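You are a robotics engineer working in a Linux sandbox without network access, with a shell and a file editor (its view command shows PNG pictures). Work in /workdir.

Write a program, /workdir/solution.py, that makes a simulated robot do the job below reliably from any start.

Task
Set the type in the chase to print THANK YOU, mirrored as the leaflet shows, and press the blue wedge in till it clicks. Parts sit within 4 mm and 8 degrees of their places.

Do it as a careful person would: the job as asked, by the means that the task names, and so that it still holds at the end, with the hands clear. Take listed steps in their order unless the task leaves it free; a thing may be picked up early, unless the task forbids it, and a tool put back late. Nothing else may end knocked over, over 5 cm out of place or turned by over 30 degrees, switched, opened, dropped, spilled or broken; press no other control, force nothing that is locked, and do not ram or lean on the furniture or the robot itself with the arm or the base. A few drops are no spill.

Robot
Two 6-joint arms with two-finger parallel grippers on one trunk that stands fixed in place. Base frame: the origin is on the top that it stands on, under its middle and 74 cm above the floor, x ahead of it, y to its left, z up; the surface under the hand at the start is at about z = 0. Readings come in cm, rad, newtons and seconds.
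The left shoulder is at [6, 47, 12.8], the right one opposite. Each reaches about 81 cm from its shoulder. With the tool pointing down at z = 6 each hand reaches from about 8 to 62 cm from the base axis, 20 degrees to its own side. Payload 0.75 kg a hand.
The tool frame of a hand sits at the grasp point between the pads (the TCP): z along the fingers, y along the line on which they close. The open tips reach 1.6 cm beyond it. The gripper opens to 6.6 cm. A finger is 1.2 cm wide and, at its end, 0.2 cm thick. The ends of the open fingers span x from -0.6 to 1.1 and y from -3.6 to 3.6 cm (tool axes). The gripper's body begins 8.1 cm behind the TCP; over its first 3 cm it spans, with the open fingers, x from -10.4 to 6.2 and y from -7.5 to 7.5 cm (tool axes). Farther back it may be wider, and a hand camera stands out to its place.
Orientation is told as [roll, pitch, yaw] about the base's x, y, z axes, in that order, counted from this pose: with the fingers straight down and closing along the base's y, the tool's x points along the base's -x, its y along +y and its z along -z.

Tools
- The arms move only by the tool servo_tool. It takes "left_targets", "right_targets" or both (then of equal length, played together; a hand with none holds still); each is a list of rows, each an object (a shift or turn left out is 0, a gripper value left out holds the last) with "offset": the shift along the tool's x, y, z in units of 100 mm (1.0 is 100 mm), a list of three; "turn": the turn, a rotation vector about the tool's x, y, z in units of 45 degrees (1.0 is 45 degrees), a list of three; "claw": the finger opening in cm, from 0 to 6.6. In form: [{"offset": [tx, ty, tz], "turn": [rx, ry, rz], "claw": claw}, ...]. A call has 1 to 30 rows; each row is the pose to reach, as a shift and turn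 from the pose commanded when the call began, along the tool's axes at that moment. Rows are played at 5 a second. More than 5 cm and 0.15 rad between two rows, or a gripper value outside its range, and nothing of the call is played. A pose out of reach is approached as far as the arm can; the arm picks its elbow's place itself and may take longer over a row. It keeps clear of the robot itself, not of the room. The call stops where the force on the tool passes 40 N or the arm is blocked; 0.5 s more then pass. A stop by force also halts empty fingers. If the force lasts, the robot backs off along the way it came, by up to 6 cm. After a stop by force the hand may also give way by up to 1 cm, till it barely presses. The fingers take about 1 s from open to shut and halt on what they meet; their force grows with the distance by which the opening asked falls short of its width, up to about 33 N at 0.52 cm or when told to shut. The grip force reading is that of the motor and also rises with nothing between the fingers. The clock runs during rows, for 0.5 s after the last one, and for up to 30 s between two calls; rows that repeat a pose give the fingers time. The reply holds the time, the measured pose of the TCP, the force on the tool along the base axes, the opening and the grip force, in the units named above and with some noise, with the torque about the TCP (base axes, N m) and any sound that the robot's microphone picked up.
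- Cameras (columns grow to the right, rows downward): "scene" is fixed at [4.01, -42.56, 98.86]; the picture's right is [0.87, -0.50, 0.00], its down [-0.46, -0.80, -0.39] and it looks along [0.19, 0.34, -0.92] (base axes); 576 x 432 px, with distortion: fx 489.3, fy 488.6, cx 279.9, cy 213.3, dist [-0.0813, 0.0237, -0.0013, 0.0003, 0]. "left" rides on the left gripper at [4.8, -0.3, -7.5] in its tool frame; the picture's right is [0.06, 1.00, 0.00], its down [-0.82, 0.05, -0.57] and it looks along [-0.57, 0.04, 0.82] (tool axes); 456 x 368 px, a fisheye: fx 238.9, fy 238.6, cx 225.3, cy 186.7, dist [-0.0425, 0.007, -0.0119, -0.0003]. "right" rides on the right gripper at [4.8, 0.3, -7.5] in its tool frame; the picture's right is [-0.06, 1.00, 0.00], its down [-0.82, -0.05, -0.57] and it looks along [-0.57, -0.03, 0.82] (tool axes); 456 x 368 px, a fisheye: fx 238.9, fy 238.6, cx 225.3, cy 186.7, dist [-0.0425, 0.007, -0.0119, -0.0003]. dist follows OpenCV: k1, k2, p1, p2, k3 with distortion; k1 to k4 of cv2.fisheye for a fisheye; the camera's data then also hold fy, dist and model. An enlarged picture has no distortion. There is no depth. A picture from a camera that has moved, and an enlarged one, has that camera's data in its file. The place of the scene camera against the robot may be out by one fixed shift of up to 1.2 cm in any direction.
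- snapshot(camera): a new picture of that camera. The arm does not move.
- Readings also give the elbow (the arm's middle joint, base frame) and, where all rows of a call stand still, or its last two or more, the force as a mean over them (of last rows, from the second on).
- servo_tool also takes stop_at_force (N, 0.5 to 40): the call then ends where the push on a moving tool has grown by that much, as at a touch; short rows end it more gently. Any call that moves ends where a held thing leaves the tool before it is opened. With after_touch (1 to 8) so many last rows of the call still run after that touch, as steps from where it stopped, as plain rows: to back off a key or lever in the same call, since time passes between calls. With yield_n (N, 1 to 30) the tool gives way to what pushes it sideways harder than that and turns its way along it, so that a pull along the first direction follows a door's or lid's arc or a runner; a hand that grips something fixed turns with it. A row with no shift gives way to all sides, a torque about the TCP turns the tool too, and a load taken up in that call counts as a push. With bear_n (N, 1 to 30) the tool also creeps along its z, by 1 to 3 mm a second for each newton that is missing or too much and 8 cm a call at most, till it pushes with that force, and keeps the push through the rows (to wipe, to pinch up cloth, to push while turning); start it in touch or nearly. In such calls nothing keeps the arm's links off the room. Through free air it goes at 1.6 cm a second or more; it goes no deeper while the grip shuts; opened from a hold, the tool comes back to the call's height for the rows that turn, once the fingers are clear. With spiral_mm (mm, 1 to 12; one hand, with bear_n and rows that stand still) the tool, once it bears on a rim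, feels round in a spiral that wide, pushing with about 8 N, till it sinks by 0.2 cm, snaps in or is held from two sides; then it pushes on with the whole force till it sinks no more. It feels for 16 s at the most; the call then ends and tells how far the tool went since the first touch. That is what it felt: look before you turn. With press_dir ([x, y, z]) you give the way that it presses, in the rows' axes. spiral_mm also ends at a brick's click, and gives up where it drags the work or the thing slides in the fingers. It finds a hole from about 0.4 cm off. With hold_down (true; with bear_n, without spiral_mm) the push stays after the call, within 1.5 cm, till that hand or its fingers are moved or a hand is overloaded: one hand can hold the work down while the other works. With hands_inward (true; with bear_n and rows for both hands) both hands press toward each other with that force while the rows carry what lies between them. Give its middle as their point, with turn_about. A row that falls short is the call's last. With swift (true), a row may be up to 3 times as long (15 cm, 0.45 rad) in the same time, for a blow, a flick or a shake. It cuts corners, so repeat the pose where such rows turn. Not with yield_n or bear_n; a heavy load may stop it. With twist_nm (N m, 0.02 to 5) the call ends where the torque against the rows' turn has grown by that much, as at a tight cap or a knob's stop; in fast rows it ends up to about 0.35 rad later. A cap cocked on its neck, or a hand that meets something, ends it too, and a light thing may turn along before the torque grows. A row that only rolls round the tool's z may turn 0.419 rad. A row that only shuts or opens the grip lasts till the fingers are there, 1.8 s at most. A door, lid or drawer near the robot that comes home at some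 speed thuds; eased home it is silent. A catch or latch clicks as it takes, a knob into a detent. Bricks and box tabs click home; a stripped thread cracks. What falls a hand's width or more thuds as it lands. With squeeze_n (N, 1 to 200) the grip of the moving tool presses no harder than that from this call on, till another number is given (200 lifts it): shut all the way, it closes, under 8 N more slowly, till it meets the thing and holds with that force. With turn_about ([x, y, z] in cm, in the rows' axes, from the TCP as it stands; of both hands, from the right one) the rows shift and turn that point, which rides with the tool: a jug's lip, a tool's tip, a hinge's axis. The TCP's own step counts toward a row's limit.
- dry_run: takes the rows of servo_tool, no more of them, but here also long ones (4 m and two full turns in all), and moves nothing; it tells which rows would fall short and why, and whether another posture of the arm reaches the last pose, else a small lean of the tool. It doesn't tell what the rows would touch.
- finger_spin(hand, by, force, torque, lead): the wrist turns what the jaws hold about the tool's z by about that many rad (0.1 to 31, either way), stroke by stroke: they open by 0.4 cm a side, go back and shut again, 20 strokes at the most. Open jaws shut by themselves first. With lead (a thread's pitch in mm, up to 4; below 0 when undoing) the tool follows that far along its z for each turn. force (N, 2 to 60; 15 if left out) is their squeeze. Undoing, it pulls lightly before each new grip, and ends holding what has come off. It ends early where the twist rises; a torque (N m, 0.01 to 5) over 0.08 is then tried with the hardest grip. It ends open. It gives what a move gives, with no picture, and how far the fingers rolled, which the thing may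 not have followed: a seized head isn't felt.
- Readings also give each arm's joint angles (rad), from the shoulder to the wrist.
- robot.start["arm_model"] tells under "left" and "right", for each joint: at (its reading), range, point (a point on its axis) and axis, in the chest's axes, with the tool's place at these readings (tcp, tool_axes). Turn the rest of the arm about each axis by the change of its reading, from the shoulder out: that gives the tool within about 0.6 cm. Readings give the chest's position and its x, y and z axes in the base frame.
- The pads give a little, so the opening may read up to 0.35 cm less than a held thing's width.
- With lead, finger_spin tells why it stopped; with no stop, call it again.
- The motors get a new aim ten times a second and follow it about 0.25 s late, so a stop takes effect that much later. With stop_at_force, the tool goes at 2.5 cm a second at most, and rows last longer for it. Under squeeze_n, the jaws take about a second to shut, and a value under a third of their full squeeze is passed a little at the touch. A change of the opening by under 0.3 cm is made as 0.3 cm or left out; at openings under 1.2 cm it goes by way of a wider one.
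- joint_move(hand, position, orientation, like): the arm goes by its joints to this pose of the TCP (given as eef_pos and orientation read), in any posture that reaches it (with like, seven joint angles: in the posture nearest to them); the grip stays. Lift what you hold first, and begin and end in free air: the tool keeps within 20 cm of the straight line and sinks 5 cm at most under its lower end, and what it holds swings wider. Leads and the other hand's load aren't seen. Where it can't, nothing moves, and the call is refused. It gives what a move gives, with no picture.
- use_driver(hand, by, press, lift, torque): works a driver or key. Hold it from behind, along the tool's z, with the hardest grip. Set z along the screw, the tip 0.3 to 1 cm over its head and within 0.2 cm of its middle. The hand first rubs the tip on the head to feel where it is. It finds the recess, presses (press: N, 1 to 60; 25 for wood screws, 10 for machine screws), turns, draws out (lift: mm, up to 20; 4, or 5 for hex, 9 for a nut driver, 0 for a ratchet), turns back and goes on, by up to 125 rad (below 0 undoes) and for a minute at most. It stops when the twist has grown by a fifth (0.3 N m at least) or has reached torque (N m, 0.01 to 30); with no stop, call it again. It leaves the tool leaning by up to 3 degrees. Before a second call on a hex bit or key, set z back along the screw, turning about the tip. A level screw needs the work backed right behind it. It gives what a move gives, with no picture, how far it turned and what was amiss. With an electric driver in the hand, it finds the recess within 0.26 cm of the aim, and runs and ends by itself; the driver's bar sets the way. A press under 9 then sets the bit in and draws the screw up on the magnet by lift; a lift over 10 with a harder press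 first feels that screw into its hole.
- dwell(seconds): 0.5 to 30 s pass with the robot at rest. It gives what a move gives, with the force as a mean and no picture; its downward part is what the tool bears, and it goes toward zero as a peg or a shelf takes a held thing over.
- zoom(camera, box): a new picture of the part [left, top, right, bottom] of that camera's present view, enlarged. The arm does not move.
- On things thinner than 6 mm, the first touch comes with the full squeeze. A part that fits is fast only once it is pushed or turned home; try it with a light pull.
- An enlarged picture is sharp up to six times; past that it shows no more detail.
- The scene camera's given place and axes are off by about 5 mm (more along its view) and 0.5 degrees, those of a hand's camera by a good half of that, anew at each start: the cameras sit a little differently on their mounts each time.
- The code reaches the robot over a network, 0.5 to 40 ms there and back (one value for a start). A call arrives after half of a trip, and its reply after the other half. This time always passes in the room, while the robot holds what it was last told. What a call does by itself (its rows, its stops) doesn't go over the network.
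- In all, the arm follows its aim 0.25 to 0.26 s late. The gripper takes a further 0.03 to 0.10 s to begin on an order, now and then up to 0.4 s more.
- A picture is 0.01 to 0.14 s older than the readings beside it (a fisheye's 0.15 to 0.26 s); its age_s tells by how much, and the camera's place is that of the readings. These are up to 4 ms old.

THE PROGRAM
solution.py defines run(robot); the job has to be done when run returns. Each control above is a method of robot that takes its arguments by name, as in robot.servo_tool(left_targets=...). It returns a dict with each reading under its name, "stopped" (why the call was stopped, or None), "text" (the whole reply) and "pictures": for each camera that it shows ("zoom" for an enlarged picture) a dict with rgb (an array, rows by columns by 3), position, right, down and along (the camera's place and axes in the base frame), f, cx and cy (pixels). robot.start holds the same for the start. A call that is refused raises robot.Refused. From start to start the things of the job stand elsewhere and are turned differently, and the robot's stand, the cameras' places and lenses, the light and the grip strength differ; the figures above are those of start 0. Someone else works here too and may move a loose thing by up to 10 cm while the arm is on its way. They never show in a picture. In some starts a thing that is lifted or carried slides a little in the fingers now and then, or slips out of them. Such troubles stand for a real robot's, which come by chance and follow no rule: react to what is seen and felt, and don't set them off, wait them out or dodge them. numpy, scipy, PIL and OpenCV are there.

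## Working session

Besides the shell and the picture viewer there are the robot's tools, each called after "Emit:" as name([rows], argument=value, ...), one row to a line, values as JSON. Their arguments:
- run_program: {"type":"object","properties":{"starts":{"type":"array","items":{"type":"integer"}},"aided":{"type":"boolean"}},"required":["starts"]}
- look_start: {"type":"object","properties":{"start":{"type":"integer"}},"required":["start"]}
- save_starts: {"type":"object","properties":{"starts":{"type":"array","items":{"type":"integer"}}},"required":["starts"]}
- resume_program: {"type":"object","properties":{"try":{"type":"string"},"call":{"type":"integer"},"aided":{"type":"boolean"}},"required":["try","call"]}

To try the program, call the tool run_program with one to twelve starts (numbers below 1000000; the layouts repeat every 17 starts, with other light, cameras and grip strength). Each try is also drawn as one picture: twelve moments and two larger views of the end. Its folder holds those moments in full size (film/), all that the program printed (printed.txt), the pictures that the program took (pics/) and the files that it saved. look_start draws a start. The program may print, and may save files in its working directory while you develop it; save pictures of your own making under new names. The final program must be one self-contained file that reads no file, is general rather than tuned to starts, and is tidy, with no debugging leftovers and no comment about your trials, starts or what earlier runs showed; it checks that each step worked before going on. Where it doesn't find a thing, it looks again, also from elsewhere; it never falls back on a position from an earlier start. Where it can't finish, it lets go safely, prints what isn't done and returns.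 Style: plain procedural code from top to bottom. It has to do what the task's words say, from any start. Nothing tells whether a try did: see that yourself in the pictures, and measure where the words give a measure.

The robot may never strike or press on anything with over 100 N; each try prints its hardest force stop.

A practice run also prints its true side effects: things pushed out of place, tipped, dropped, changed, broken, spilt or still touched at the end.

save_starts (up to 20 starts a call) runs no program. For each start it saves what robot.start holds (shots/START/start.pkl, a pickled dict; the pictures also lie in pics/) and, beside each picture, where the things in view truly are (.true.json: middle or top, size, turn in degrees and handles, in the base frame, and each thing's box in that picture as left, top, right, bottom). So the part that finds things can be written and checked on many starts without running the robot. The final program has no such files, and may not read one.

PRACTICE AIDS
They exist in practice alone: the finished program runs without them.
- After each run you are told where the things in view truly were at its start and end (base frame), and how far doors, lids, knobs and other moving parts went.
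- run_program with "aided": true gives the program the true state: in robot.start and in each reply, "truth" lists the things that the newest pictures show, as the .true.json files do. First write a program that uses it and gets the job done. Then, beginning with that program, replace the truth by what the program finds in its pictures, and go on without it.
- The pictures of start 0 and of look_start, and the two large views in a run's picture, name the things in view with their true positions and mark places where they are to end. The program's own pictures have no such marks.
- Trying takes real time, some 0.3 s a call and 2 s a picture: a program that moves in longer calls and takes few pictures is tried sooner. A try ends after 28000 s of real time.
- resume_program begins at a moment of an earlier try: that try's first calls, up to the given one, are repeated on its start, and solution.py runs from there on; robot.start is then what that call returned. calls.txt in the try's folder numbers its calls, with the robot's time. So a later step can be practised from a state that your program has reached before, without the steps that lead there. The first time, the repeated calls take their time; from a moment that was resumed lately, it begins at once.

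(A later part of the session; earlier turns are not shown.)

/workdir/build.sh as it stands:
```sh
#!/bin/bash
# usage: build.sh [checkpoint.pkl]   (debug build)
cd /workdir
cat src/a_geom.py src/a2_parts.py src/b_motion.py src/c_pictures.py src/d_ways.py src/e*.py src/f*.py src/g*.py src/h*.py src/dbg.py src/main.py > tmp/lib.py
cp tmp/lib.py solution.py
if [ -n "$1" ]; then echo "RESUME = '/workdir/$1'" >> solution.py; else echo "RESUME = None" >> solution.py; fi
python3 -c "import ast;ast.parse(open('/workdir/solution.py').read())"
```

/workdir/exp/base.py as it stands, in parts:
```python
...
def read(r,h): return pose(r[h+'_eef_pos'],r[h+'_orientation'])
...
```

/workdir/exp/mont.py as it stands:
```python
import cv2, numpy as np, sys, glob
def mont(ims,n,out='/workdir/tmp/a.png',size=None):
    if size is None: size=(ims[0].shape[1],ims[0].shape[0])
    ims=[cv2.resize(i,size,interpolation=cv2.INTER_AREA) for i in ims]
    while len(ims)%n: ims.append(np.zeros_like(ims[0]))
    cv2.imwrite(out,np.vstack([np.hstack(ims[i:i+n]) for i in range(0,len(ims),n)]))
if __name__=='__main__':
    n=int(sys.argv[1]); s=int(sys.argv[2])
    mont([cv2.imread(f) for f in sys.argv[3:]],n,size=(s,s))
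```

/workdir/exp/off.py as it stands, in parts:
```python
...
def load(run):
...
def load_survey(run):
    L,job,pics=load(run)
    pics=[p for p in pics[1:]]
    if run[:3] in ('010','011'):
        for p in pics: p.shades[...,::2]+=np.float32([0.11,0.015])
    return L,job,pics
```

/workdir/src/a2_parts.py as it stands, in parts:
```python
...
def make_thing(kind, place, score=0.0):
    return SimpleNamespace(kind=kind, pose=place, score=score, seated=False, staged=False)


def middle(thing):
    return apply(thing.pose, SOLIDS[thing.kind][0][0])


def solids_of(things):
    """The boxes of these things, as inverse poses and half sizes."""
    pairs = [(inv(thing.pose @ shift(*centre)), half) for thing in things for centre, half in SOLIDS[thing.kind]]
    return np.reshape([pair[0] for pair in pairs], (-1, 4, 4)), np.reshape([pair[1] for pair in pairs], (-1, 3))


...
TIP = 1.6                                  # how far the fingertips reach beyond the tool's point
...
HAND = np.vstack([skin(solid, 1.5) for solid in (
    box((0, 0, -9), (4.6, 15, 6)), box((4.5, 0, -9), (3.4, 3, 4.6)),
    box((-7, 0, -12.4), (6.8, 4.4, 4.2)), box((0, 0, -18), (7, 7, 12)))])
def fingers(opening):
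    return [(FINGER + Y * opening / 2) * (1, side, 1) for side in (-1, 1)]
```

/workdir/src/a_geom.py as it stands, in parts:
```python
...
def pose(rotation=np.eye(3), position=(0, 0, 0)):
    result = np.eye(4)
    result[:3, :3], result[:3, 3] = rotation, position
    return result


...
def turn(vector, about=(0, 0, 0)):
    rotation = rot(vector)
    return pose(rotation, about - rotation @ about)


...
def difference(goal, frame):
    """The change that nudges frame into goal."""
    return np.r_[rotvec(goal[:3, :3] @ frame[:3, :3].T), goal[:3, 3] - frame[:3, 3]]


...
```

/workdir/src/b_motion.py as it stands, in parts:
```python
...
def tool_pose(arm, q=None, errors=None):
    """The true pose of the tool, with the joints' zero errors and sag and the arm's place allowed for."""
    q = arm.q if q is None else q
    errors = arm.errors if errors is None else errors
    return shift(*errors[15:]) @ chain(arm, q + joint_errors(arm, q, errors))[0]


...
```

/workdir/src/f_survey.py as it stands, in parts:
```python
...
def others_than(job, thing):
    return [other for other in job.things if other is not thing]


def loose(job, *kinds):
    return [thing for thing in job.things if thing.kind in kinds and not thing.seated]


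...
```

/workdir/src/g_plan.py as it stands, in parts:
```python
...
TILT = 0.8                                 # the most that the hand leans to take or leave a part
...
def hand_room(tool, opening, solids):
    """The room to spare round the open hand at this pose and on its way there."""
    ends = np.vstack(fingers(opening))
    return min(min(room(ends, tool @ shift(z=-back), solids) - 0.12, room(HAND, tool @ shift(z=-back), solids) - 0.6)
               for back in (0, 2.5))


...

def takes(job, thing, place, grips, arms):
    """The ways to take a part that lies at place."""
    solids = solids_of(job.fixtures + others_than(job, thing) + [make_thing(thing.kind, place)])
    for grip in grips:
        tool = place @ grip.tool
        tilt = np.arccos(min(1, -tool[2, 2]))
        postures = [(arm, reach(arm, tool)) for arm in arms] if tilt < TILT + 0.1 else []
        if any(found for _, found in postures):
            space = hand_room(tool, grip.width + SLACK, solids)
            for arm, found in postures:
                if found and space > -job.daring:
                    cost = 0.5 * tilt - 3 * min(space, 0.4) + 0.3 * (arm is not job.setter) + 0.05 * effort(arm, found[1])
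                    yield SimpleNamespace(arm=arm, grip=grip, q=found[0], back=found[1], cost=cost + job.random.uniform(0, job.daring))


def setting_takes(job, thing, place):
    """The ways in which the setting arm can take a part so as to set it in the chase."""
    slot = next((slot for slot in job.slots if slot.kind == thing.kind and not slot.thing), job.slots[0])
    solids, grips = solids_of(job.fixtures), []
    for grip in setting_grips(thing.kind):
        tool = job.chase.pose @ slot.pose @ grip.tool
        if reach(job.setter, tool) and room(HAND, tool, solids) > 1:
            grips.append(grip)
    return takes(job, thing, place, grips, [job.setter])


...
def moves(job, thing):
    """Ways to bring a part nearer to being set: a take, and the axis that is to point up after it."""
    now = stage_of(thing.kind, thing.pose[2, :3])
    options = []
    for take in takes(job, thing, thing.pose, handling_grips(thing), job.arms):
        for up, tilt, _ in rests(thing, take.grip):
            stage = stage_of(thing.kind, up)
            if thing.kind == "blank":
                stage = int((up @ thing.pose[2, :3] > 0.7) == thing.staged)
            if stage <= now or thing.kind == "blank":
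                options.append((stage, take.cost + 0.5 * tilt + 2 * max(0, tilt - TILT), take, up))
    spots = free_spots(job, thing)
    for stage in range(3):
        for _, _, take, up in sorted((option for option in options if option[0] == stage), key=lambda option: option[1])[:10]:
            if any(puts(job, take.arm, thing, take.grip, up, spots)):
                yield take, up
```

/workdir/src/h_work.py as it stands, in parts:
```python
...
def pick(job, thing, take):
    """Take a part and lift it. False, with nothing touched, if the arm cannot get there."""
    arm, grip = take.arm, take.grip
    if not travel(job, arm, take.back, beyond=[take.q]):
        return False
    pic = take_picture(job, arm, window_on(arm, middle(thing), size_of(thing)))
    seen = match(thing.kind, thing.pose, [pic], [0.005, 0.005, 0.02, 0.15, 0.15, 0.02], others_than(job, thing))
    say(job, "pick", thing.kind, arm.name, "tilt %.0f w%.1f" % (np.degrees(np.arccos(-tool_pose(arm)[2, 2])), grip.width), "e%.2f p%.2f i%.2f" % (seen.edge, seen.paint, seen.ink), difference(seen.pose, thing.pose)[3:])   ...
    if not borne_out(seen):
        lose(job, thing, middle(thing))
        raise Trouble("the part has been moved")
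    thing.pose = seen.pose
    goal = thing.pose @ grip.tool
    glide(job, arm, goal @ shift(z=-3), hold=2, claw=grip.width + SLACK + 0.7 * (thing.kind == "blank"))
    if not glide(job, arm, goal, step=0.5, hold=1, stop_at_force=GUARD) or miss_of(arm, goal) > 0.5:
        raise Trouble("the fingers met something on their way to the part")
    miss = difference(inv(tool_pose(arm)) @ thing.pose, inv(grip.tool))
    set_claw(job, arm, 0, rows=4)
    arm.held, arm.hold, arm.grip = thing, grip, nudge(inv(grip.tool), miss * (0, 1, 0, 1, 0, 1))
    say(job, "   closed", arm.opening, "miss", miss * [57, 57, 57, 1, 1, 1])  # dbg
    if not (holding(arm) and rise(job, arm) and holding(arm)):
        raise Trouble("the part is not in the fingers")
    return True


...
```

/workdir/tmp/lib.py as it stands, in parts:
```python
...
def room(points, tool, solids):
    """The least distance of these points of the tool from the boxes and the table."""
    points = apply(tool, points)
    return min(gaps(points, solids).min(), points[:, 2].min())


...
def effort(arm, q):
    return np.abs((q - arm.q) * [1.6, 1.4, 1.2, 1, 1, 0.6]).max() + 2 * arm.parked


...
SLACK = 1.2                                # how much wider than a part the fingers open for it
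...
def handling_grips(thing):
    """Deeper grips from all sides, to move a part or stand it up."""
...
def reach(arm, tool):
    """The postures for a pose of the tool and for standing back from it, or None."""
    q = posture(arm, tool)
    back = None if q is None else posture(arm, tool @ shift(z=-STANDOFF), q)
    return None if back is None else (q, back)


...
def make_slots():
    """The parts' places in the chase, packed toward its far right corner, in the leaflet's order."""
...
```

```bash
cd /workdir && cat src/e1_match.py; cat exp/p1.py exp/off.py
```

```text
# ---------------------------------------------------------------- matching things to pictures

def arc(x, y, radius, first, last):
    return [(x + radius * np.cos(a), y + radius * np.sin(a)) for a in np.radians(np.linspace(first, last, 12))]


def glyph(kind):
    """The ink on a block, mirrored as type is, at 50 pixels to the cm."""
    a = WIDTH[kind] / 2 - 0.25
    b = a - 0.21
    strokes = {
        "T": [[(-2, 1.04), (2, 1.04)], [(0, 1), (0, -2)]],
        "H": [[(-b, 2), (-b, -2)], [(b, 2), (b, -2)], [(-b, 0), (b, 0)]],
        "A": [[(-b - 0.1, -1.6), (0, 1.45), (b + 0.1, -1.6)], [(-0.5, -0.45), (0.5, -0.45)]],
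        "N": [[(-b, 2), (-b, -1.3), (b, 1.3), (b, -2)]],
        "K": [[(b, 2), (b, -2)], [(-b - 0.2, 1.5), (b, -0.3)], [(0.25, 0.2), (-b - 0.2, -1.5)]],
        "Y": [[(-b - 0.15, 1.5), (0, -0.1), (b + 0.15, 1.5)], [(0, -0.1), (0, -2)]],
        "O": [arc(0, 1.04 - b, b, 0, 180) + arc(0, b - 1.04, b, 180, 360) + [(b, 1.04 - b)]],
        "U": [[(-b, 2)] + arc(0, b - 1.04, b, 180, 360) + [(b, 2)]],
        "L": [[(b, 2), (b, -2)], [(-2, -1.04), (2, -1.04)]],
        "E": [[(b, 2), (b, -2)], [(-2, -1.04), (2, -1.04)], [(-2, 1.04), (2, 1.04)], [(-0.4, 0), (b, 0)]],
        "V": [[(-b - 0.1, 1.6), (0, -1.45), (b + 0.1, 1.6)]],
        "heart": [arc(0.49, 0.5, 0.53, -40, 155) + arc(-0.49, 0.5, 0.53, 25, 220) + [(0, -1.02)]]}[kind]
    ink = np.zeros((201, 201), "u1")
    strokes = [np.round(np.array(stroke) * 50 + 100).astype("i4") for stroke in strokes]
    if kind == "heart":
        cv2.fillPoly(ink, strokes, 1)
    else:
        cv2.polylines(ink, strokes, False, 1, 20)
        reach = np.abs(np.arange(-100, 101) / 50)
        ink *= (reach <= a) & (reach[:, None] <= 1.25)
    return ink.astype("f4")


def ink_at(kind, points, blur):
    return sample(cv2.GaussianBlur(glyph(kind), (0, 0), 50 * blur), points[:, :2] * 50 + 100)


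def edges(solid, pitch):
    """Points along a box's edges, each with the edge's direction and the normals of its two faces."""
    centre, half = solid
    counts = np.ceil(2 * half / pitch).astype(int)
    rows = np.array([np.roll([((2 * i + 1) / count - 1, a, b), X, a * Y, b * Z], axis, axis=1)
                     for axis, count in enumerate(counts) for i, a, b in product(range(count), (-1, 1), (-1, 1))])
    rows[:, 0] = centre + half * rows[:, 0]
    return rows


def faces(solid):
    """Points on a box's faces, each with the face's normal."""
    centre, half = solid
    rows = np.array([np.roll([(side, a, b), side * X], axis, axis=1) for axis, side in product(range(3), (-1, 1))
                     for a, b in product(*[np.linspace(-0.7, 0.7, 3 + int(size)) for size in np.roll(half, -axis)[1:]])])
    rows[:, 0] = centre + half * rows[:, 0]
    return rows


def looks_of(kind):
    """What a thing shows: edges, faces of a tint and, on type, the ink."""
    solids = SOLIDS[kind][1:2] if kind == "chase" else SOLIDS[kind]
    looks = SimpleNamespace(
        edges=np.vstack([edges((centre, half - 0.025), min(0.6, half[0] / 3.5)) for centre, half in solids]),
        paint=np.vstack([faces(solid) for solid in solids]), tint=TINTS.get(kind, TINTS["wood"]),
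        face=np.zeros((0, 3)), ink=np.zeros(0))
    if kind == "wedge":
        looks.edges = looks.edges[(np.abs(looks.edges[:, 0, 2] - 0.6) > 0.1) | (np.abs(looks.edges[:, 0, 1]) > 0.7)]
    if kind == "chase":
        pocket = edges(box((0, 0, WALL / 2 - 0.06), (*POCKET, WALL - 0.12)), 0.6)
        pocket[:, 2:] = Z
        looks.edges = np.vstack([looks.edges, pocket, edges(box((0, 0, (WALL - FLOOR) / 2), (*RIM, WALL + FLOOR)), 0.6)])
    if kind in KINDS:
        half = np.array([WIDTH[kind], LENGTH]) / 2
        margin = [((*(half - 0.13) * side, SHOULDER), Z) for side in product((-1, 0, 1), (-1, 1))]
        looks.paint = np.vstack([looks.paint[looks.paint[:, 1, 2] < 1], margin])
        looks.face = lattice((0, 0), half - 0.06, 0.13, (SHOULDER + FACE) / 2).reshape(-1, 3)
        looks.ink = ink_at(kind, looks.face, 0.06)
    return looks


TINTS = {"wood": (0.15, -0.28), "bar": (0.32, -0.22), "wedge": (-0.39, 0.35), "chase": (0.8, -0.08)}
LOOKS = {kind: looks_of(kind) for kind in list(WIDTH) + ["bar", "wedge", "chase"]}


def hidden(points, eye, solids):
    """Which points lie behind one of the boxes."""
    frames, halves = solids
    start = (frames[:, :3, :3] @ eye + frames[:, :3, 3])[:, None]
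    along = (points - eye) @ frames[:, :3, :3].transpose(0, 2, 1) + 1e-9
    one, two = [(side * (halves[:, None] - 0.06) - start) / along for side in (-1, 1)]
    entry, leaving = np.minimum(one, two).max(axis=2), np.maximum(one, two).min(axis=2)
    return ((entry < leaving) & (entry < 1 - 0.25 / norm(along, axis=2)) & (leaving > 0)).any(axis=0)


def shades_at(pic, places, points):
    """The picture's shades at these points of a thing, for each of its poses."""
    views = (inv(pic.pose) @ places).astype("f4")
    local = points.astype("f4") @ views[:, :3, :3].transpose(0, 2, 1) + views[:, None, :3, 3]
    return sample(pic.shades, local[..., :2] / local[..., 2:] * pic.f + pic.centre.astype("f4"))


def correlation(values, patterns):
    values, patterns = values - values.mean(axis=-1, keepdims=True), patterns - patterns.mean(axis=0)
    spread = np.sqrt((values ** 2).sum(axis=-1, keepdims=True) + 0.05 ** 2 * len(patterns))
    return values / spread @ (patterns / (norm(patterns, axis=0) + 1e-6))


def inkiness(kind, shades):
    """Hearts are red and letters are dark."""
    return shades[..., 0] - shades[..., 1] if kind == "heart" else -shades[..., 1]


def likeness(shades, colour):
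    red, green, blue = np.moveaxis(shades, -1, 0)
    off = ((red - green - colour[0]) ** 2 + (blue - green - colour[1]) ** 2) / float(0.12 + 0.25 * norm(colour)) ** 2
    return 1 / (1 + off ** 2)


def sightings(kind, place, pics, others):
    """For each picture, the points of a thing at this pose that are not covered in it."""
    looks, others = LOOKS[kind], list(others) + [make_thing(kind, place)] * (kind in ("chase", "wedge"))
    solids = solids_of(others)
    result = []
    for pic in pics:
        def shown(points):
            points = apply(place, points)
            inside = sample(pic.valid, project(pic, points)) > 0
            return inside & ~hidden(points, pic.pose[:3, 3], solids) if others and inside.any() else inside

        eye = apply(inv(place), pic.pose[:3, 3])
        lines, paint = [rows[shown(rows[:, 0])] for rows in (looks.edges, looks.paint)]
        across = np.cross(lines[:, 1], eye - lines[:, 0])
        facing = np.clip(2.5 * (eye[2] - FACE) / norm(eye - FACE * Z) - 0.4, 0, 1)
        face = shown(looks.face)
        if len(lines) > 0.15 * len(looks.edges):
            result.append(SimpleNamespace(
                pic=pic, edges=lines, across=across / norm(across, axis=1)[:, None], paint=paint,
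                face=looks.face[face], ink=looks.ink[face], pixel=norm(eye) / pic.f,
                facing=facing * face.mean() if face.sum() > 0.4 * len(face) else 0))
    return result


def rate(kind, places, seen, reach):
    """For each pose a score, and how well the edges, the tint and the ink are borne out."""
    colour = LOOKS[kind].tint
    edge, paint, ink = np.zeros((3, len(places)))
    length, area = np.full((2, len(places)), 1e-6)
    for view in seen:
        eyes = (inv(places) @ view.pic.pose)[:, :3, 3]

        def cosines(rows):
            return (np.einsum("nk,pjk->jnp", eyes, rows[:, 1:]) - np.einsum("pk,pjk->jp", rows[:, 0], rows[:, 1:])[:, None]) / (
                norm(eyes[0] - rows[:, 0], axis=1))

        along, first, second = cosines(view.edges)
        weight = np.clip(np.maximum(first, second) / 0.15, 0, 1) * np.sqrt(np.clip(1 - along ** 2, 0, 1))
        one, two = [shades_at(view.pic, places, view.edges[:, 0] + side * max(reach, view.pixel) * view.across) for side in (-1, 1)]
        step = np.maximum.reduce(list(np.moveaxis(np.abs(one - two), -1, 0)))
        own = 1 if kind == "chase" else 0.4 + 0.6 * np.maximum(likeness(one, colour), likeness(two, colour))
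        edge += (weight * own * step / (step + 0.15)).sum(axis=1)
        length += weight.sum(axis=1)
        weight = np.clip(cosines(view.paint)[0] - 0.1, 0, 0.5)
        paint += (weight * likeness(shades_at(view.pic, places, view.paint[:, 0]), colour)).sum(axis=1)
        area += weight.sum(axis=1)
        if view.facing:
            ink += view.facing * correlation(inkiness(kind, shades_at(view.pic, places, view.face)), view.ink)
    facing = sum(view.facing for view in seen)
    ink /= max(facing, 1e-3)
    gain = (edge - 0.3 * length) / (0.4 * max(1, sum(len(view.edges) for view in seen)))
    return gain + 0.3 * paint / area + min(1, facing) * (ink - 0.4), edge / length, paint / area, ink


def match(kind, place, pics, spread, others=()):
    """The thing at the pose near place that explains the pictures best. spread: its doubt in turn and shift."""
    random = np.random.default_rng(0)
    hub = shift(*SOLIDS[kind][0][0])
    spread = np.array(spread, float)
    mean, scatter = np.zeros(6), np.eye(6)

    def poses(samples):
        places = np.tile(place @ hub, (len(samples), 1, 1))
        places[:, :3, :3] = Rotation.from_rotvec(samples[:, :3] * spread[:3]).as_matrix() @ places[:, :3, :3]
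        places[:, :3, 3] += samples[:, 3:] * spread[3:]
        return places @ inv(hub)

    coarse = max(0.06, 0.6 * spread[3:].max(), 0.4 * norm(SOLIDS[kind][0][1]) * spread[:3].max())
    for i, reach in enumerate(np.geomspace(coarse, 0.035, 16)):
        if i % 5 == 0:
            seen = sightings(kind, poses(mean[None])[0], pics, others)
        samples = mean + random.normal(size=(100, 6)) @ np.linalg.cholesky(scatter).T
        best = samples[np.argsort(0.003 * (samples ** 2).sum(axis=1) - rate(kind, poses(samples), seen, reach)[0])[:14]]
        scatter = 0.35 * scatter + 0.65 * (best - mean).T @ (best - mean) / len(best) + 1e-5 * np.eye(6)
        mean = best.mean(axis=0)
    return judge(kind, poses(mean[None])[0], pics, others)


def judge(kind, place, pics, others=()):
    thing, seen = make_thing(kind, place), sightings(kind, place, pics, others)
    thing.score, thing.edge, thing.paint, thing.ink = [value[0] for value in rate(kind, place[None], seen, 0.07)]
    thing.facing, thing.views = sum(view.facing for view in seen), len(seen)
    return thing
exec(open('/workdir/exp/off.py').read())
runs=SURV[int(sys.argv[1])::2] if len(sys.argv)==2 else sys.argv[2:]
for run in runs:
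    L,job,pics=load_survey(run)
    T=truth_of(L,job)
    job.things,lf=pickle.load(open('tmp/found_%s.pkl'%run,'rb')); job.leaflet.pose=lf.pose
    job.chase=job.things[0]; job.slots=make_slots(); job.daring=0; job.random=np.random.default_rng(0)
    job.setter = min(job.arms, key=lambda arm: norm(arm.points[1, :2] - job.chase.pose[:2, 3]))
    points = lattice(job.mat.pose[:2, 3], MAT_SIZE / 2 + 1, 0.5, MAT_TOP)
    green = cv2.blur(mosaic(pics, points, lambda shades, valid: is_green(shades)), (2, 2))
    job.taken = points[(green < 0.45) | (ground(job, points.reshape(-1, 3)).reshape(green.shape) < 0.1)]
    for th in job.things:
        if th.kind=='blank':
            t=min(T,key=lambda t:norm(t.c[:2]-middle(th)[:2])); th.kind=t.kind
            if th.pose[:2,2]@(middle(th)[:2]-job.mat.pose[:2,3])<0: th.pose=th.pose@turn(Y*np.pi,(0,0,SHOULDER/2))
    out=[];t0=time.time()
    for slot in job.slots:
        th=min(loose(job,slot.kind),key=lambda thing: 20 * lean(thing.pose) + norm(middle(thing) - job.setter.points[1]))
        s=slot.kind+':'
        for step in range(5):
            t1=time.time()
            job.daring=0.1*np.clip(step-2,0,4)
            if any(setting_takes(job,th,th.pose)):
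                s+='S'; break
            m=next(moves(job,th),None)
            if m is None: s+='X(%.0fs %s)'%(time.time()-t1,np.round(middle(th)[:2])); continue
            take,up=m
            put=next(puts(job,take.arm,th,take.grip,up,free_spots(job,th)))
            s+='%s%.0f/%.0f'%(take.arm.name[0],np.degrees(np.arccos(-(th.pose@take.grip.tool)[2,2])),np.degrees(np.arccos(min(1,-(put.place@take.grip.tool)[2,2]))))+('u' if up[2]>.5 else '_')+('(%.0fs)'%(time.time()-t1) if time.time()-t1>3 else '')
            th.pose=put.final
        th.pose=job.chase.pose@slot.pose; th.seated=True; slot.thing=th
        out.append(s)
    print(run,job.setter.name,job.mat.pose[:2,3],'%.0fs'%(time.time()-t0),' '.join(out),flush=True)
import sys, pickle, os, time
os.chdir('/workdir/tmp')
src=open('/workdir/tmp/lib.py').read().replace("open('log.txt', 'w')","sys.stdout")
exec(compile(src,'/workdir/tmp/lib.py','exec'))
os.chdir('/workdir')
sys.path.insert(0,'/workdir/exp')
from mont import mont
def load(run):
    import glob
    L=pickle.load(open(glob.glob('/workdir/runs/%s*/log.pkl'%run)[0],'rb'))
    pics=[]
    for p in L['pics']:
        rgb=cv2.imdecode(p['png'],1)
        pic=make_picture(dict(p['raw'],rgb=rgb),np.eye(4))
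        vars(pic).update(p['attrs']); pic.valid=cv2.imdecode(p['valid'],0); pic.shades-=p['cast']; pic.rgb=rgb; pic.info=p
        pics.append(pic)
    job=SimpleNamespace(**L['job'])
    return L,job,pics
def bgr(pic): return np.ascontiguousarray(pic.rgb[...,::-1])
def draw(pic,things,im=None,scale=1):
    im=bgr(pic).copy() if im is None else im
    if scale!=1: im=cv2.resize(im,None,fx=scale,fy=scale,interpolation=cv2.INTER_CUBIC)
    P=lambda t,x:(project(pic,apply(t.pose,x))+.5)*scale-.5
    for t in things:
        if t.kind not in LOOKS: continue
        for v in sightings(t.kind,t.pose,[pic],[]):
            for p in P(t,v.edges[(np.einsum('pjk,pk->pj',v.edges[:,2:],apply(inv(t.pose),pic.pose[:3,3])-v.edges[:,0]).max(1)>0),0]): cv2.circle(im,tuple((p*16).astype(int)),12,(0,255,255),-1,cv2.LINE_AA,4)
            if t.kind in KINDS and v.facing:
                for c in cv2.findContours(glyph(t.kind).astype('u1'),cv2.RETR_LIST,cv2.CHAIN_APPROX_SIMPLE)[0]:
                    x=np.c_[(c[:,0]-100)/50,np.full(len(c),FACE)]
                    cv2.polylines(im,[(P(t,x)*16).astype('i4')],True,(255,255,0),1,cv2.LINE_AA,4)
    return im
def crop(pic,things,centre,r=2.8,size=240):
    c=project(pic,centre); h=max(np.abs(project(pic,centre+r*d)-c).max() for d in pic.pose[:3,:2].T); s=size/2/h
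    M=np.array([[s,0,size/2-s*c[0]],[0,s,size/2-s*c[1]]])
    q=SimpleNamespace(**vars(pic)); q.f=pic.f*s; q.centre=s*pic.centre+M[:,2]; q.valid=cv2.warpAffine(pic.valid,M,(size,size))
    return draw(q,things,cv2.warpAffine(bgr(pic),M,(size,size),flags=cv2.INTER_CUBIC))
def label(im,s): cv2.putText(im,s,(2,12),0,0.42,(255,255,255),1,cv2.LINE_AA); return im
def kind_of(name):
    n=name.split()
    return n[1].upper() if n[0]=='letter' else {'heart':'heart','walnut':'bar','blue':'wedge','steel':'chase'}.get(n[0])
def truth_of(L,job):
    """true things in the job's world frame"""
    T={}
    for t in list(L['start'].get('truth',[]))+list(getattr(job,'truth',None) or []): T[(t['name'],tuple(t['centre']))]=t
    T=list(T.values()); m=[t for t in T if 'board' in t['name']][0]
    off=np.r_[job.mat.pose[:2,3]-m['centre'][:2],0]
    out=[SimpleNamespace(kind=kind_of(t['name']),c=np.array(t['centre'])+off,yaw=t['yaw'],tilt=t['tilt']) for t in T if kind_of(t['name'])]
    for k,d,y in (('V',(-9.5,13.5),-86),('L',(-3.3,-13.5),-176),('E',(-9.5,-25.9),1)):
        if not any(t.kind==k for t in out): out.append(SimpleNamespace(kind=k,c=np.r_[job.mat.pose[:2,3]+d,2],yaw=y,tilt=0))
    return out
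SURV=['010_start0','010_start4']+['011_start%d'%i for i in (18,20,22,24,25,26,29,30,31,33)]
def load_survey(run):
    L,job,pics=load(run)
    pics=[p for p in pics[1:]]
    if run[:3] in ('010','011'):
        for p in pics: p.shades[...,::2]+=np.float32([0.11,0.015])
    return L,job,pics
```

```bash
cd /workdir && cat src/e2_find.py
```

```text
# ---------------------------------------------------------------- finding things

PITCH = 0.15                               # of the views from above
PATCH = lattice((0, 0), (1.05, 1.45), 0.2, 0)
STENCILS = {kinds: np.stack([ink_at(kind, PATCH.reshape(-1, 3), 0.12) for kind in kinds], axis=1)
            for kinds in (tuple(kind for kind in KINDS if kind != "heart"), ("heart",))}


def mosaic(pics, points, measure):
    """A measure of the pictures at these level points, the steep views counting most."""
    total, count = 0, 0.02
    for pic in pics:
        shades, valid = from_above(pic, points)
        if valid.any():
            sight = pic.pose[:3, 3] - points
            weight = np.clip(sight[..., 2] / norm(sight, axis=2) - 0.7, 0, 1) * cv2.erode(valid.astype("u1"), np.ones((3, 3)))
            total, count = total + weight * measure(shades, valid), count + weight
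    return np.broadcast_to(total / count, points.shape[:2]).astype("f4")


def whiteness(shades, valid):
    return likeness(shades, (0.02, -0.04))


def blockiness(shades, valid):
    """High where bare wood has edges that run both ways."""
    def spread(image):
        return cv2.GaussianBlur(image.astype("f4"), (0, 0), 1 / PITCH)

    gx, gy = [cv2.Sobel(shades, -1, *order) / 4 for order in ((1, 0), (0, 1))]
    inside = cv2.erode(valid.astype("u1"), np.ones((5, 5)))
    scale = inside / ((gx ** 2 + gy ** 2).sum(axis=2) + 0.2 ** 2)
    xx, xy, yy = [spread(scale * (a * b).sum(axis=2)) for a, b in ((gx, gx), (gx, gy), (gy, gy))]
    weaker = (xx + yy) / 2 - np.hypot((xx - yy) / 2, xy)
    return weaker * spread(inside * likeness(shades, TINTS["wood"])) / (spread(inside) + 0.05)


def peaks(image, least, apart):
    """The image's highest points, as rows and columns, each standing apart from those before it."""
    image, found = image.copy(), []
    while image.max() > least and len(found) < 40:
        row, column = np.unravel_index(image.argmax(), image.shape)
        found.append((row, column))
        cv2.circle(image, (int(column), int(row)), int(apart / PITCH), 0, -1)
    return found


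def ground(job, points):
    """The height of the table, the mat, the chase or the set type under these points."""
    frames, halves = solids_of([job.mat] + [thing for thing in job.things if thing.seated or thing.kind == "chase"])
    local = points @ frames[:, :3, :3].transpose(0, 2, 1) + frames[:, None, :3, 3]
    over = (np.abs(local[..., :2]) < halves[:, None, :2] - 0.15).all(axis=2)
    return (over * (points[:, 2] - local[..., 2] + halves[:, None, 2])).max(axis=0)


def at_rest(job, kind, place):
    """The pose raised or lowered till the thing touches what is under it."""
    points = apply(place, SKINS[kind])
    return shift(z=(ground(job, points) - points[:, 2]).max()) @ place


SKINS = {kind: np.vstack([skin(solid, 0.5) for solid in SOLIDS[kind]]) for kind in LOOKS}


def levelled(kind, place):
    """The pose turned about the thing's middle till its uppermost face is level."""
    axis = np.abs(place[2, :3]).argmax()
    up = place[:3, axis] * np.sign(place[2, axis])
    return turn(np.cross(up, Z) / np.sinc(np.arccos(min(1, up[2])) / np.pi), middle(make_thing(kind, place))) @ place


def refine(job, thing, pics, others):
    """Match a thing again, taking it to lie flat on its ground where it nearly does."""
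    flat = at_rest(job, thing.kind, levelled(thing.kind, thing.pose))
    free = match(thing.kind, thing.pose, pics, [0.05] * 3 + [0.1] * 3, others)
    if np.abs(free.pose[2, :3]).max() > np.cos(0.2):
        firm = match(thing.kind, flat, pics, [1e-4, 1e-4, 0.05, 0.2, 0.2, 0.02], others)
        if firm.score > free.score - 0.07:
            return firm
    return free


def views_of(pics, point, count):
    """The pictures that show a point best, from different sides."""
    ring = point + 1.5 * np.array([X, -X, Y, -Y])
    pics = [pic for pic in pics if sample(pic.valid, project(pic, np.vstack([point, ring]))).sum() >= 4]
    sights = [(pic.pose[:3, 3] - point) / norm(pic.pose[:3, 3] - point) for pic in pics]
    merits = np.array([pic.f * sight[2] / norm(pic.pose[:3, 3] - point) for pic, sight in zip(pics, sights)])
    chosen = []
    for _ in range(min(count, len(pics))):
        chosen.append(merits.argmax())
        merits = merits * np.minimum(1, norm(sights - sights[chosen[-1]], axis=1) / 0.6 + 0.2)
        merits[chosen] = -1
    return [pics[i] for i in chosen]


def attitudes():
    """The ways in which a block can lie with its letter in sight."""
    steps = np.arange(24) * np.pi / 12
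    result = [rot(Z * yaw) for yaw in steps]
    result += [rot(rot(Z * side) @ X * 0.42) @ rot(Z * yaw) for side in steps[::6] for yaw in steps]
    return result + [rot(Z * yaw) @ rot(X * np.pi / 2) @ rot(Z * roll) for yaw in steps for roll in steps[::6]]


ATTITUDES = attitudes()


def letters_near(job, spot, pic):
    """Blocks that one picture suggests near a point, the likeliest first."""
    eye = pic.pose[:3, 3]
    plane = lattice((0, 0), (2.65, 3.05), 0.2, 0)
    found = []
    for rotation in ATTITUDES:
        hub = spot + 1.1 * rotation[:, 2]
        if rotation[:, 2] @ (eye - hub) / norm(eye - hub) < (0.25 if rotation[2, 2] < 0.5 else 0.55):
            continue
        shades, valid = from_above(pic, hub + plane @ rotation.T)
        for kinds, stencils in STENCILS.items():
            marks = inkiness(kinds[0], shades)
            marks[~valid] = np.median(marks)
            windows = np.lib.stride_tricks.sliding_window_view(marks, PATCH.shape[:2])
            fits = correlation(windows.reshape(-1, len(stencils)), stencils)
            window, kind = np.unravel_index(fits.argmax(), fits.shape)
            offset = (np.array(np.unravel_index(window, windows.shape[:2])) - np.array(windows.shape[:2]) // 2) * 0.2
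            found.append((fits.max(), kinds[kind], pose(rotation, hub + rotation[:, :2] @ offset)))
    things = []
    for score, kind, face in sorted(found, key=lambda item: -item[0])[:5]:
        sight = face[:3, 3] - eye
        place = face @ shift(z=-(SHOULDER + FACE) / 2)
        place = shift(*sight * (at_rest(job, kind, place)[2, 3] - place[2, 3]) / sight[2]) @ place
        things.append(make_thing(kind, place, score))
    return things


def best_of(kind, places, pics, reach, others):
    """The pose among these that fits the pictures best, the poses differing in their place only."""
    seen = sightings(kind, places[len(places) // 2], pics, others)
    scores = rate(kind, places, seen, reach)[0]
    return make_thing(kind, places[scores.argmax()], scores.max())


def shifted(place, reach, pitch):
    places = np.tile(place, ((2 * int(reach / pitch) + 1) ** 2, 1, 1))
    places[:, :3, 3] += lattice((0, 0), (reach, reach), pitch, 0).reshape(-1, 3)
    return places


def alike(one, other, distance, angle):
    change = difference(one.pose @ shift(z=1), other.pose @ shift(z=1))
    return one.kind == other.kind and norm(change[3:]) < distance and norm(change[:3]) < angle


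def pick_best(job, guesses, pics, others, count, spread):
    """Match the likeliest of these guesses and return the one that fits best, if it convinces."""
    chosen, fitted = [], []
    for guess in sorted(guesses, key=lambda thing: -thing.score):
        if len(chosen) == count or (chosen and guess.score < chosen[0].score - 0.25):
            break
        if not any(alike(guess, other, 0.7, 0.55) for other in chosen):
            chosen.append(guess)
            fitted.append(match(guess.kind, guess.pose, pics, spread, others))
    best = max(fitted, key=lambda thing: thing.score, default=None)
    return refine(job, best, pics, others) if best and convincing(best) else None


def borne_out(thing):
    """Whether the pictures agree with a matched thing."""
    return thing.edge > 0.42 and thing.paint > 0.55 and (thing.facing < 0.25 or thing.ink > 0.5)


def convincing(thing):
    """Whether they also show what it is."""
    if thing.kind in KINDS:
        return borne_out(thing) and thing.ink > 0.55 and thing.facing > 0.25
    return borne_out(thing) and thing.edge > 0.48 and (thing.kind != "blank" or thing.paint > 0.8)


def lettered_near(job, spot, pics, others):
    guesses = [thing for pic in pics for thing in letters_near(job, spot, pic) if thing.score > 0.55]
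    for thing in guesses:
        thing.score += 0.4 * judge(thing.kind, thing.pose, pics, others).score
    return pick_best(job, guesses, pics, others, 4, [0.12] * 3 + [0.2] * 3)


def block_near(job, spot, pics, others):
    """The block near a point: with its letter if that shows, else as a blank. None if there is none."""
    spot = np.r_[spot[:2], ground(job, spot[None])[0] + 1.15]
    pics = views_of(pics, spot, 4)
    thing = lettered_near(job, spot, pics, others)
    if thing or not pics:
        return thing
    guesses = []
    for yaw, roll in product(np.arange(12) * np.pi / 12, (0, np.pi / 2)):
        place = pose(rot(Z * yaw) @ rot(X * np.pi / 2) @ rot(Z * roll), spot) @ shift(z=-SHOULDER / 2)
        guesses.append(best_of("blank", shifted(at_rest(job, "blank", place), 1.25, 0.4), pics[:3], 0.2, others))
    thing = pick_best(job, [guess for guess in guesses if guess.score > 0.4], pics, others, 3, [0.12] * 3 + [0.25] * 3)
    return thing and (lettered_near(job, middle(thing), pics, others) or thing)


def stick_near(job, kind, spot, yaw, pics, others):
    """The bar or the wedge, lying about there and that way, or None."""
    spot = np.r_[spot[:2], 1.6]
    pics = views_of(pics, spot, 4)
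    guesses = []
    rolls = (0,) if kind == "bar" else (0, 1.1, 1.57, -1.1, -1.57)
    for roll, (turned, pitch) in product(rolls, ((0, 0), (-0.07, 0), (0.07, 0), (0, -0.13), (0, 0.13))):
        place = pose(rot(Z * (yaw + turned)) @ rot(Y * pitch) @ rot(X * roll), spot) @ shift(z=-0.8)
        guesses.append(best_of(kind, shifted(at_rest(job, kind, place), 1.25, 0.3), pics, 0.2, others))
    return pick_best(job, guesses, pics, others, 3, [0.06] * 3 + [0.25] * 3)


def stick_spots(kind, pics, points, mask):
    """Places and directions of long patches of the bar's or the wedge's colour."""
    colour = mosaic(pics, points, lambda shades, valid: likeness(shades, TINTS[kind]) ** 2) * mask.astype("f4")
    yaws = np.arange(24) * np.pi / 24
    offsets = lattice((0, 0), (7, 7), PITCH, 0)
    fits = []
    for yaw in yaws:
        along, across = np.abs(offsets @ rot(Z * yaw)).transpose(2, 0, 1)[:2]
        core, halo = (along < 5.7) & (across < 0.7), (along < 7) & (across < 2.4)
        fits.append(cv2.filter2D(colour, -1, 1.5 * core / core.sum() - halo / halo.sum()))
    fits = np.array(fits)
    return [(points[peak], yaws[fits[:, peak[0], peak[1]].argmax()]) for peak in peaks(fits.max(axis=0), 0.12, 8)[:2]]


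def before_leaflet(job, points):
    local = apply(inv(job.leaflet.pose), points * (1, 1, 0))
    return (local[..., 1] < 0) | (np.abs(local[..., 0]) - np.maximum(0, local[..., 1] - 2) > LEAFLET_WIDTH / 2 + 0.5)


def overlap(thing, others):
    core = (apply(thing.pose, SKINS[thing.kind]) + middle(thing)) / 2
    return bool(others) and gaps(core, solids_of(others)).min() < 0


def around(thing, points):
    """Which of these level points lie over or just beside a thing."""
    level = points.reshape(-1, 3) * (1, 1, 0) + Z * middle(thing)[2]
    return gaps(level, solids_of([thing])).reshape(points.shape[:2]) < (1.5 if thing.kind in WIDTH else 0.6)


def find_leaflet(job, pics):
    """Place the leaflet by the line along which its white foot meets the table."""
    edge = job.mat.pose[:2, 3] + (MAT_SIZE[0] / 2, 0)
    points = lattice(edge + (5, 0), (5, 16), PITCH, 0.2)
    rise = cv2.Sobel(cv2.GaussianBlur(mosaic(pics, points, whiteness), (0, 0), 2), -1, 0, 1)
    across = points[0, :, 1] - edge[1]
    _, foot, slope = max((sample(rise, np.c_[np.arange(len(across)), (foot + slope * across) / PITCH]).sum(), foot, slope)
                         for foot, slope in product(np.arange(1, 9, PITCH), np.arange(-0.15, 0.15, 0.01)))
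    place = shift(edge[0] + foot, edge[1]) @ turn(-Z * (np.pi / 2 + slope))
    white = mosaic(pics, apply(place, lattice((0, 0.6), (34, 0.3), PITCH, 0.2)), whiteness).mean(axis=1)
    along = np.convolve(white - 0.4, np.ones(int(LEAFLET_WIDTH / PITCH)), "same").argmax() - len(white) // 2
    job.leaflet.pose = place @ shift(along * PITCH) @ turn(-X * LEAFLET_LEAN)


def find_chase(job, pics):
    """The chase, found by its red tab and its walls."""
    points = lattice(job.mat.pose[:2, 3], MAT_SIZE / 2, PITCH, MAT_TOP + 1.5)
    red = cv2.GaussianBlur(mosaic(pics, points, lambda shades, valid: likeness(shades, TINTS["chase"])), (0, 0), 0.8 / PITCH)
    guesses = []
    for peak, yaw in product(peaks(red, 0.15, 4)[:6], np.arange(4) * np.pi / 2):
        place = shift(*points[peak][:2], MAT_TOP + FLOOR) @ turn(Z * yaw) @ shift(y=-SOLIDS["chase"][1][0][1])
        guesses.append(best_of("chase", shifted(place, 1, 0.33), views_of(pics, place[:3, 3], 4), 0.2, []))
    if not guesses:
        return None
    best = max(guesses, key=lambda thing: thing.score)
    best = match("chase", best.pose, views_of(pics, best.pose[:3, 3], 5), [1e-4, 1e-4, 0.04, 0.3, 0.3, 0.02])
    return best if best.edge > 0.5 else None


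def find_parts(job, pics, centre, half):
    """Add to the job's things the parts that these pictures show round a centre."""
    points = lattice(centre, half, PITCH, 1.8)
    for kind in ("wedge", "bar"):
        if all(thing.kind != kind for thing in job.things):
            spots = stick_spots(kind, pics, points, before_leaflet(job, points))
            found = [stick_near(job, kind, spot, yaw, pics, job.things) for spot, yaw in spots]
            job.things += sorted(filter(None, found), key=lambda thing: -thing.score)[:1]
    points = lattice(centre, half, PITCH, 2.3)
    promise = mosaic(pics, points, blockiness) * before_leaflet(job, points)
    parts = [thing for thing in job.things if thing.kind != "chase"]
    for thing in parts:
        promise[around(thing, points)] = 0
    for _ in range(45):
        smooth = cv2.GaussianBlur(promise, (0, 0), 0.9 / PITCH)
        if smooth.max() < 0.04:
            break
        spot = points[np.unravel_index(smooth.argmax(), smooth.shape)]
        promise[norm(points - spot, axis=2) < 1.7] = 0
        thing = block_near(job, spot, pics, job.things)
        if thing and not overlap(thing, parts) and before_leaflet(job, middle(thing)):
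            job.things.append(thing)
            parts.append(thing)
            promise[around(thing, points)] = 0
```

```bash
cd /workdir && export OMP_NUM_THREADS=1 OPENBLAS_NUM_THREADS=1 && ./build.sh && cat > exp/p2.py <<'E'
exec(open('/workdir/exp/off.py').read())
run='011_start26'
L,job,pics=load_survey(run)
job.things,lf=pickle.load(open('tmp/found_%s.pkl'%run,'rb')); job.leaflet.pose=lf.pose
job.chase=job.things[0]; job.slots=make_slots(); job.daring=0; job.random=np.random.default_rng(0)
job.setter = min(job.arms, key=lambda arm: norm(arm.points[1, :2] - job.chase.pose[:2, 3]))
th=loose(job,'bar')[0]
print(job.mat.pose[:3,3], lf.pose, th.pose, job.setter.name)
print([(t.kind,middle(t)) for t in job.things if norm(middle(t)-middle(th))<12])
solids = solids_of(job.fixtures + others_than(job, th) + [make_thing(th.kind, th.pose)])
for g in handling_grips(th):
    tool=th.pose@g.tool
    ends=np.vstack(fingers(g.width+SLACK))
    print(tool[:3,2],[reach(a,tool) is not None for a in job.arms], 'fing %.2f hand %.2f'%(room(ends,tool,solids), room(HAND,tool,solids)), [(t.kind,round(room(HAND,tool,solids_of([t])),2),round(room(ends,tool,solids_of([t])),2)) for t in (job.mat,job.leaflet,th)])
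E
python3 exp/p2.py; ls shots/9/pics shots/9
```

```text
[32.5 -8.5  0. ] [[-0.01  0.89  0.45 50.97]
 [-1.   -0.01 -0.   -6.1 ]
 [ 0.   -0.45  0.89  0.  ]
 [ 0.    0.    0.    1.  ]] [[  0.09  -1.     0.    48.4 ]
 [  1.     0.09  -0.   -22.62]
 [  0.     0.     1.    -0.01]
 [  0.     0.     0.     1.  ]] right
[('wedge', array([ 37.55, -22.64,   1.6 ])), ('bar', array([ 48.4 , -22.62,   0.79]))]
[-0.  0. -1.] [False, True] fing 0.24 hand -0.99 [('mat', np.float64(7.39), np.float64(0.24)), ('leaflet', np.float64(-0.99), np.float64(0.59)), ('bar', np.float64(6.6), np.float64(0.59))]
[ 0.03  0.29 -0.96] [False, True] fing 0.20 hand -0.87 [('mat', np.float64(5.97), np.float64(0.2)), ('leaflet', np.float64(-0.87), np.float64(0.42)), ('bar', np.float64(5.62), np.float64(0.42))]
[-0.03 -0.29 -0.96] [False, True] fing 0.30 hand -1.62 [('mat', np.float64(6.31), np.float64(0.3)), ('leaflet', np.float64(-1.62), np.float64(0.42)), ('bar', np.float64(5.52), np.float64(0.42))]
[ 0.05  0.52 -0.85] [False, True] fing 0.13 hand -0.79 [('mat', np.float64(3.79), np.float64(0.13)), ('leaflet', np.float64(-0.79), np.float64(0.31)), ('bar', np.float64(4.34), np.float64(0.31))]
[-0.05 -0.52 -0.85] [False, False] fing 0.28 hand -2.33 [('mat', np.float64(4.52), np.float64(0.28)), ('leaflet', np.float64(-2.33), np.float64(0.31)), ('bar', np.float64(4.18), np.float64(0.31))]
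[ 0.06  0.71 -0.7 ] [False, True] fing 0.01 hand -0.72 [('mat', np.float64(1.46), np.float64(0.01)), ('leaflet', np.float64(-0.72), np.float64(0.22)), ('bar', np.float64(2.26), np.float64(0.22))]
[-0.06 -0.71 -0.7 ] [False, False] fing 0.21 hand -3.11 [('mat', np.float64(1.27), np.float64(0.21)), ('leaflet', np.float64(-3.11), np.float64(0.22)), ('bar', np.float64(1.46), np.float64(0.22))]
[-0.  0. -1.] [False, True] fing 0.24 hand -0.95 [('mat', np.float64(7.39), np.float64(0.24)), ('leaflet', np.float64(-0.95), np.float64(0.59)), ('bar', np.float64(6.6), np.float64(0.59))]
[ 0.03  0.29 -0.96] [False, True] fing 0.20 hand -0.83 [('mat', np.float64(6.31), np.float64(0.2)), ('leaflet', np.float64(-0.83), np.float64(0.42)), ('bar', np.float64(5.52), np.float64(0.42))]
[-0.03 -0.29 -0.96] [False, True] fing 0.30 hand -1.52 [('mat', np.float64(6.07), np.float64(0.3)), ('leaflet', np.float64(-1.52), np.float64(0.42)), ('bar', np.float64(5.62), np.float64(0.42))]
[ 0.05  0.52 -0.85] [False, True] fing 0.13 hand -0.88 [('mat', np.float64(4.4), np.float64(0.13)), ('leaflet', np.float64(-0.88), np.float64(0.31)), ('bar', np.float64(4.18), np.float64(0.31))]
[-0.05 -0.52 -0.85] [False, False] fing 0.28 hand -2.18 [('mat', np.float64(3.98), np.float64(0.28)), ('leaflet', np.float64(-2.18), np.float64(0.31)), ('bar', np.float64(4.34), np.float64(0.31))]
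[ 0.06  0.71 -0.7 ] [False, True] fing 0.01 hand -0.37 [('mat', np.float64(0.66), np.float64(0.01)), ('leaflet', np.float64(-0.37), np.float64(0.22)), ('bar', np.float64(1.46), np.float64(0.22))]
[-0.06 -0.71 -0.7 ] [False, False] fing 0.21 hand -2.93 [('mat', np.float64(1.94), np.float64(0.21)), ('leaflet', np.float64(-2.93), np.float64(0.22)), ('bar', np.float64(2.26), np.float64(0.22))]
shots/9:
pics
start.pkl

shots/9/pics:
000_left.json
000_left.png
000_left.true.json
000_right.json
000_right.png
000_right.true.json
000_scene.json
000_scene.png
000_scene.true.json
```

```bash
cd /workdir && export OMP_NUM_THREADS=1 OPENBLAS_NUM_THREADS=1 && python3 - <<'E'
import re
p='src/g_plan.py'; s=open(p).read()
old=s[s.index('def takes('):s.index('def setting_takes(')]
new='''def takes(job, thing, place, grips, arms, cants=(0,)):
    """The ways to take a part that lies at place. A canted hand rolls the part straight as it shuts."""
    solids = solids_of(job.fixtures + others_than(job, thing) + [make_thing(thing.kind, place)])
    for grip, arm in product(grips, arms):
        for cant in cants:
            pinch = grip.tool @ turn(X * cant, TIP * Z)
            tilt = np.arccos(min(1, -(place @ pinch)[2, 2]))
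            postures = tilt < TILT + 0.1 and reach(arm, place @ pinch)
            if not postures:
                break
            space = hand_room(place @ pinch, grip.width + SLACK, solids)
            if space > -job.daring:
                cost = 0.5 * tilt + 3 * abs(cant) - 3 * min(space, 0.4) + 0.3 * (arm is not job.setter)
                cost += 0.05 * effort(arm, postures[1]) + job.random.uniform(0, job.daring)
                yield SimpleNamespace(arm=arm, grip=grip, pinch=pinch, q=postures[0], back=postures[1], cost=cost)
                break


'''
s=s.replace(old,new)
s=s.replace("for take in takes(job, thing, thing.pose, handling_grips(thing), job.arms):","for take in takes(job, thing, thing.pose, handling_grips(thing), job.arms, (0, 0.17, -0.17)):")
open(p,'w').write(s)
p='src/h_work.py'; s=open(p).read()
s=s.replace("goal = thing.pose @ grip.tool\n","goal = thing.pose @ take.pinch\n")
s=s.replace("miss = difference(inv(tool_pose(arm)) @ thing.pose, inv(grip.tool))","miss = difference(inv(tool_pose(arm)) @ thing.pose, inv(take.pinch))")
open(p,'w').write(s)
E
./build.sh && python3 exp/p1.py x 011_start26
```

```text
011_start26 right [32.5 -8.5] 4s T:l0/0uS H:S A:S N:S K:r17/17uS bar:X(0s [ 48. -23.])X(0s [ 48. -23.])X(0s [ 48. -23.])r0/0uS heart:r2/21uS Y:l0/0uS O:l0/0uS U:l0/0uS heart:r17/17uS wedge:r0/0_r45/45uS
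```

```bash
cd /workdir && export OMP_NUM_THREADS=1 OPENBLAS_NUM_THREADS=1 && sed -i 's/^for g in handling_grips(th):/for g,c in product(handling_grips(th)[:3],(0.17,-0.17)):/; s/tool=th.pose@g.tool/tool=th.pose@g.tool@turn(X*c,TIP*Z)/' exp/p2.py && python3 exp/p2.py | tail -6
```

```text
[ 0.17 -0.01 -0.99] [False, True] fing 0.11 hand 0.78 [('mat', np.float64(6.01), np.float64(0.11)), ('leaflet', np.float64(0.78), np.float64(0.33)), ('bar', np.float64(6.48), np.float64(0.33))]
[-0.17  0.01 -0.99] [False, True] fing 0.33 hand -2.66 [('mat', np.float64(6.81), np.float64(0.33)), ('leaflet', np.float64(-2.66), np.float64(0.33)), ('bar', np.float64(6.48), np.float64(0.33))]
[ 0.19  0.28 -0.94] [False, True] fing 0.07 hand 0.84 [('mat', np.float64(5.14), np.float64(0.07)), ('leaflet', np.float64(0.84), np.float64(0.17)), ('bar', np.float64(5.53), np.float64(0.17))]
[-0.14  0.3  -0.94] [False, True] fing 0.17 hand -2.46 [('mat', np.float64(5.94), np.float64(0.17)), ('leaflet', np.float64(-2.46), np.float64(0.17)), ('bar', np.float64(5.53), np.float64(0.17))]
[ 0.14 -0.3  -0.94] [False, True] fing 0.16 hand 0.10 [('mat', np.float64(4.99), np.float64(0.16)), ('leaflet', np.float64(0.1), np.float64(0.17)), ('bar', np.float64(5.43), np.float64(0.17))]
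[-0.19 -0.28 -0.94] [False, False] fing 0.17 hand -3.24 [('mat', np.float64(5.79), np.float64(0.17)), ('leaflet', np.float64(-3.24), np.float64(0.17)), ('bar', np.float64(5.43), np.float64(0.17))]
```

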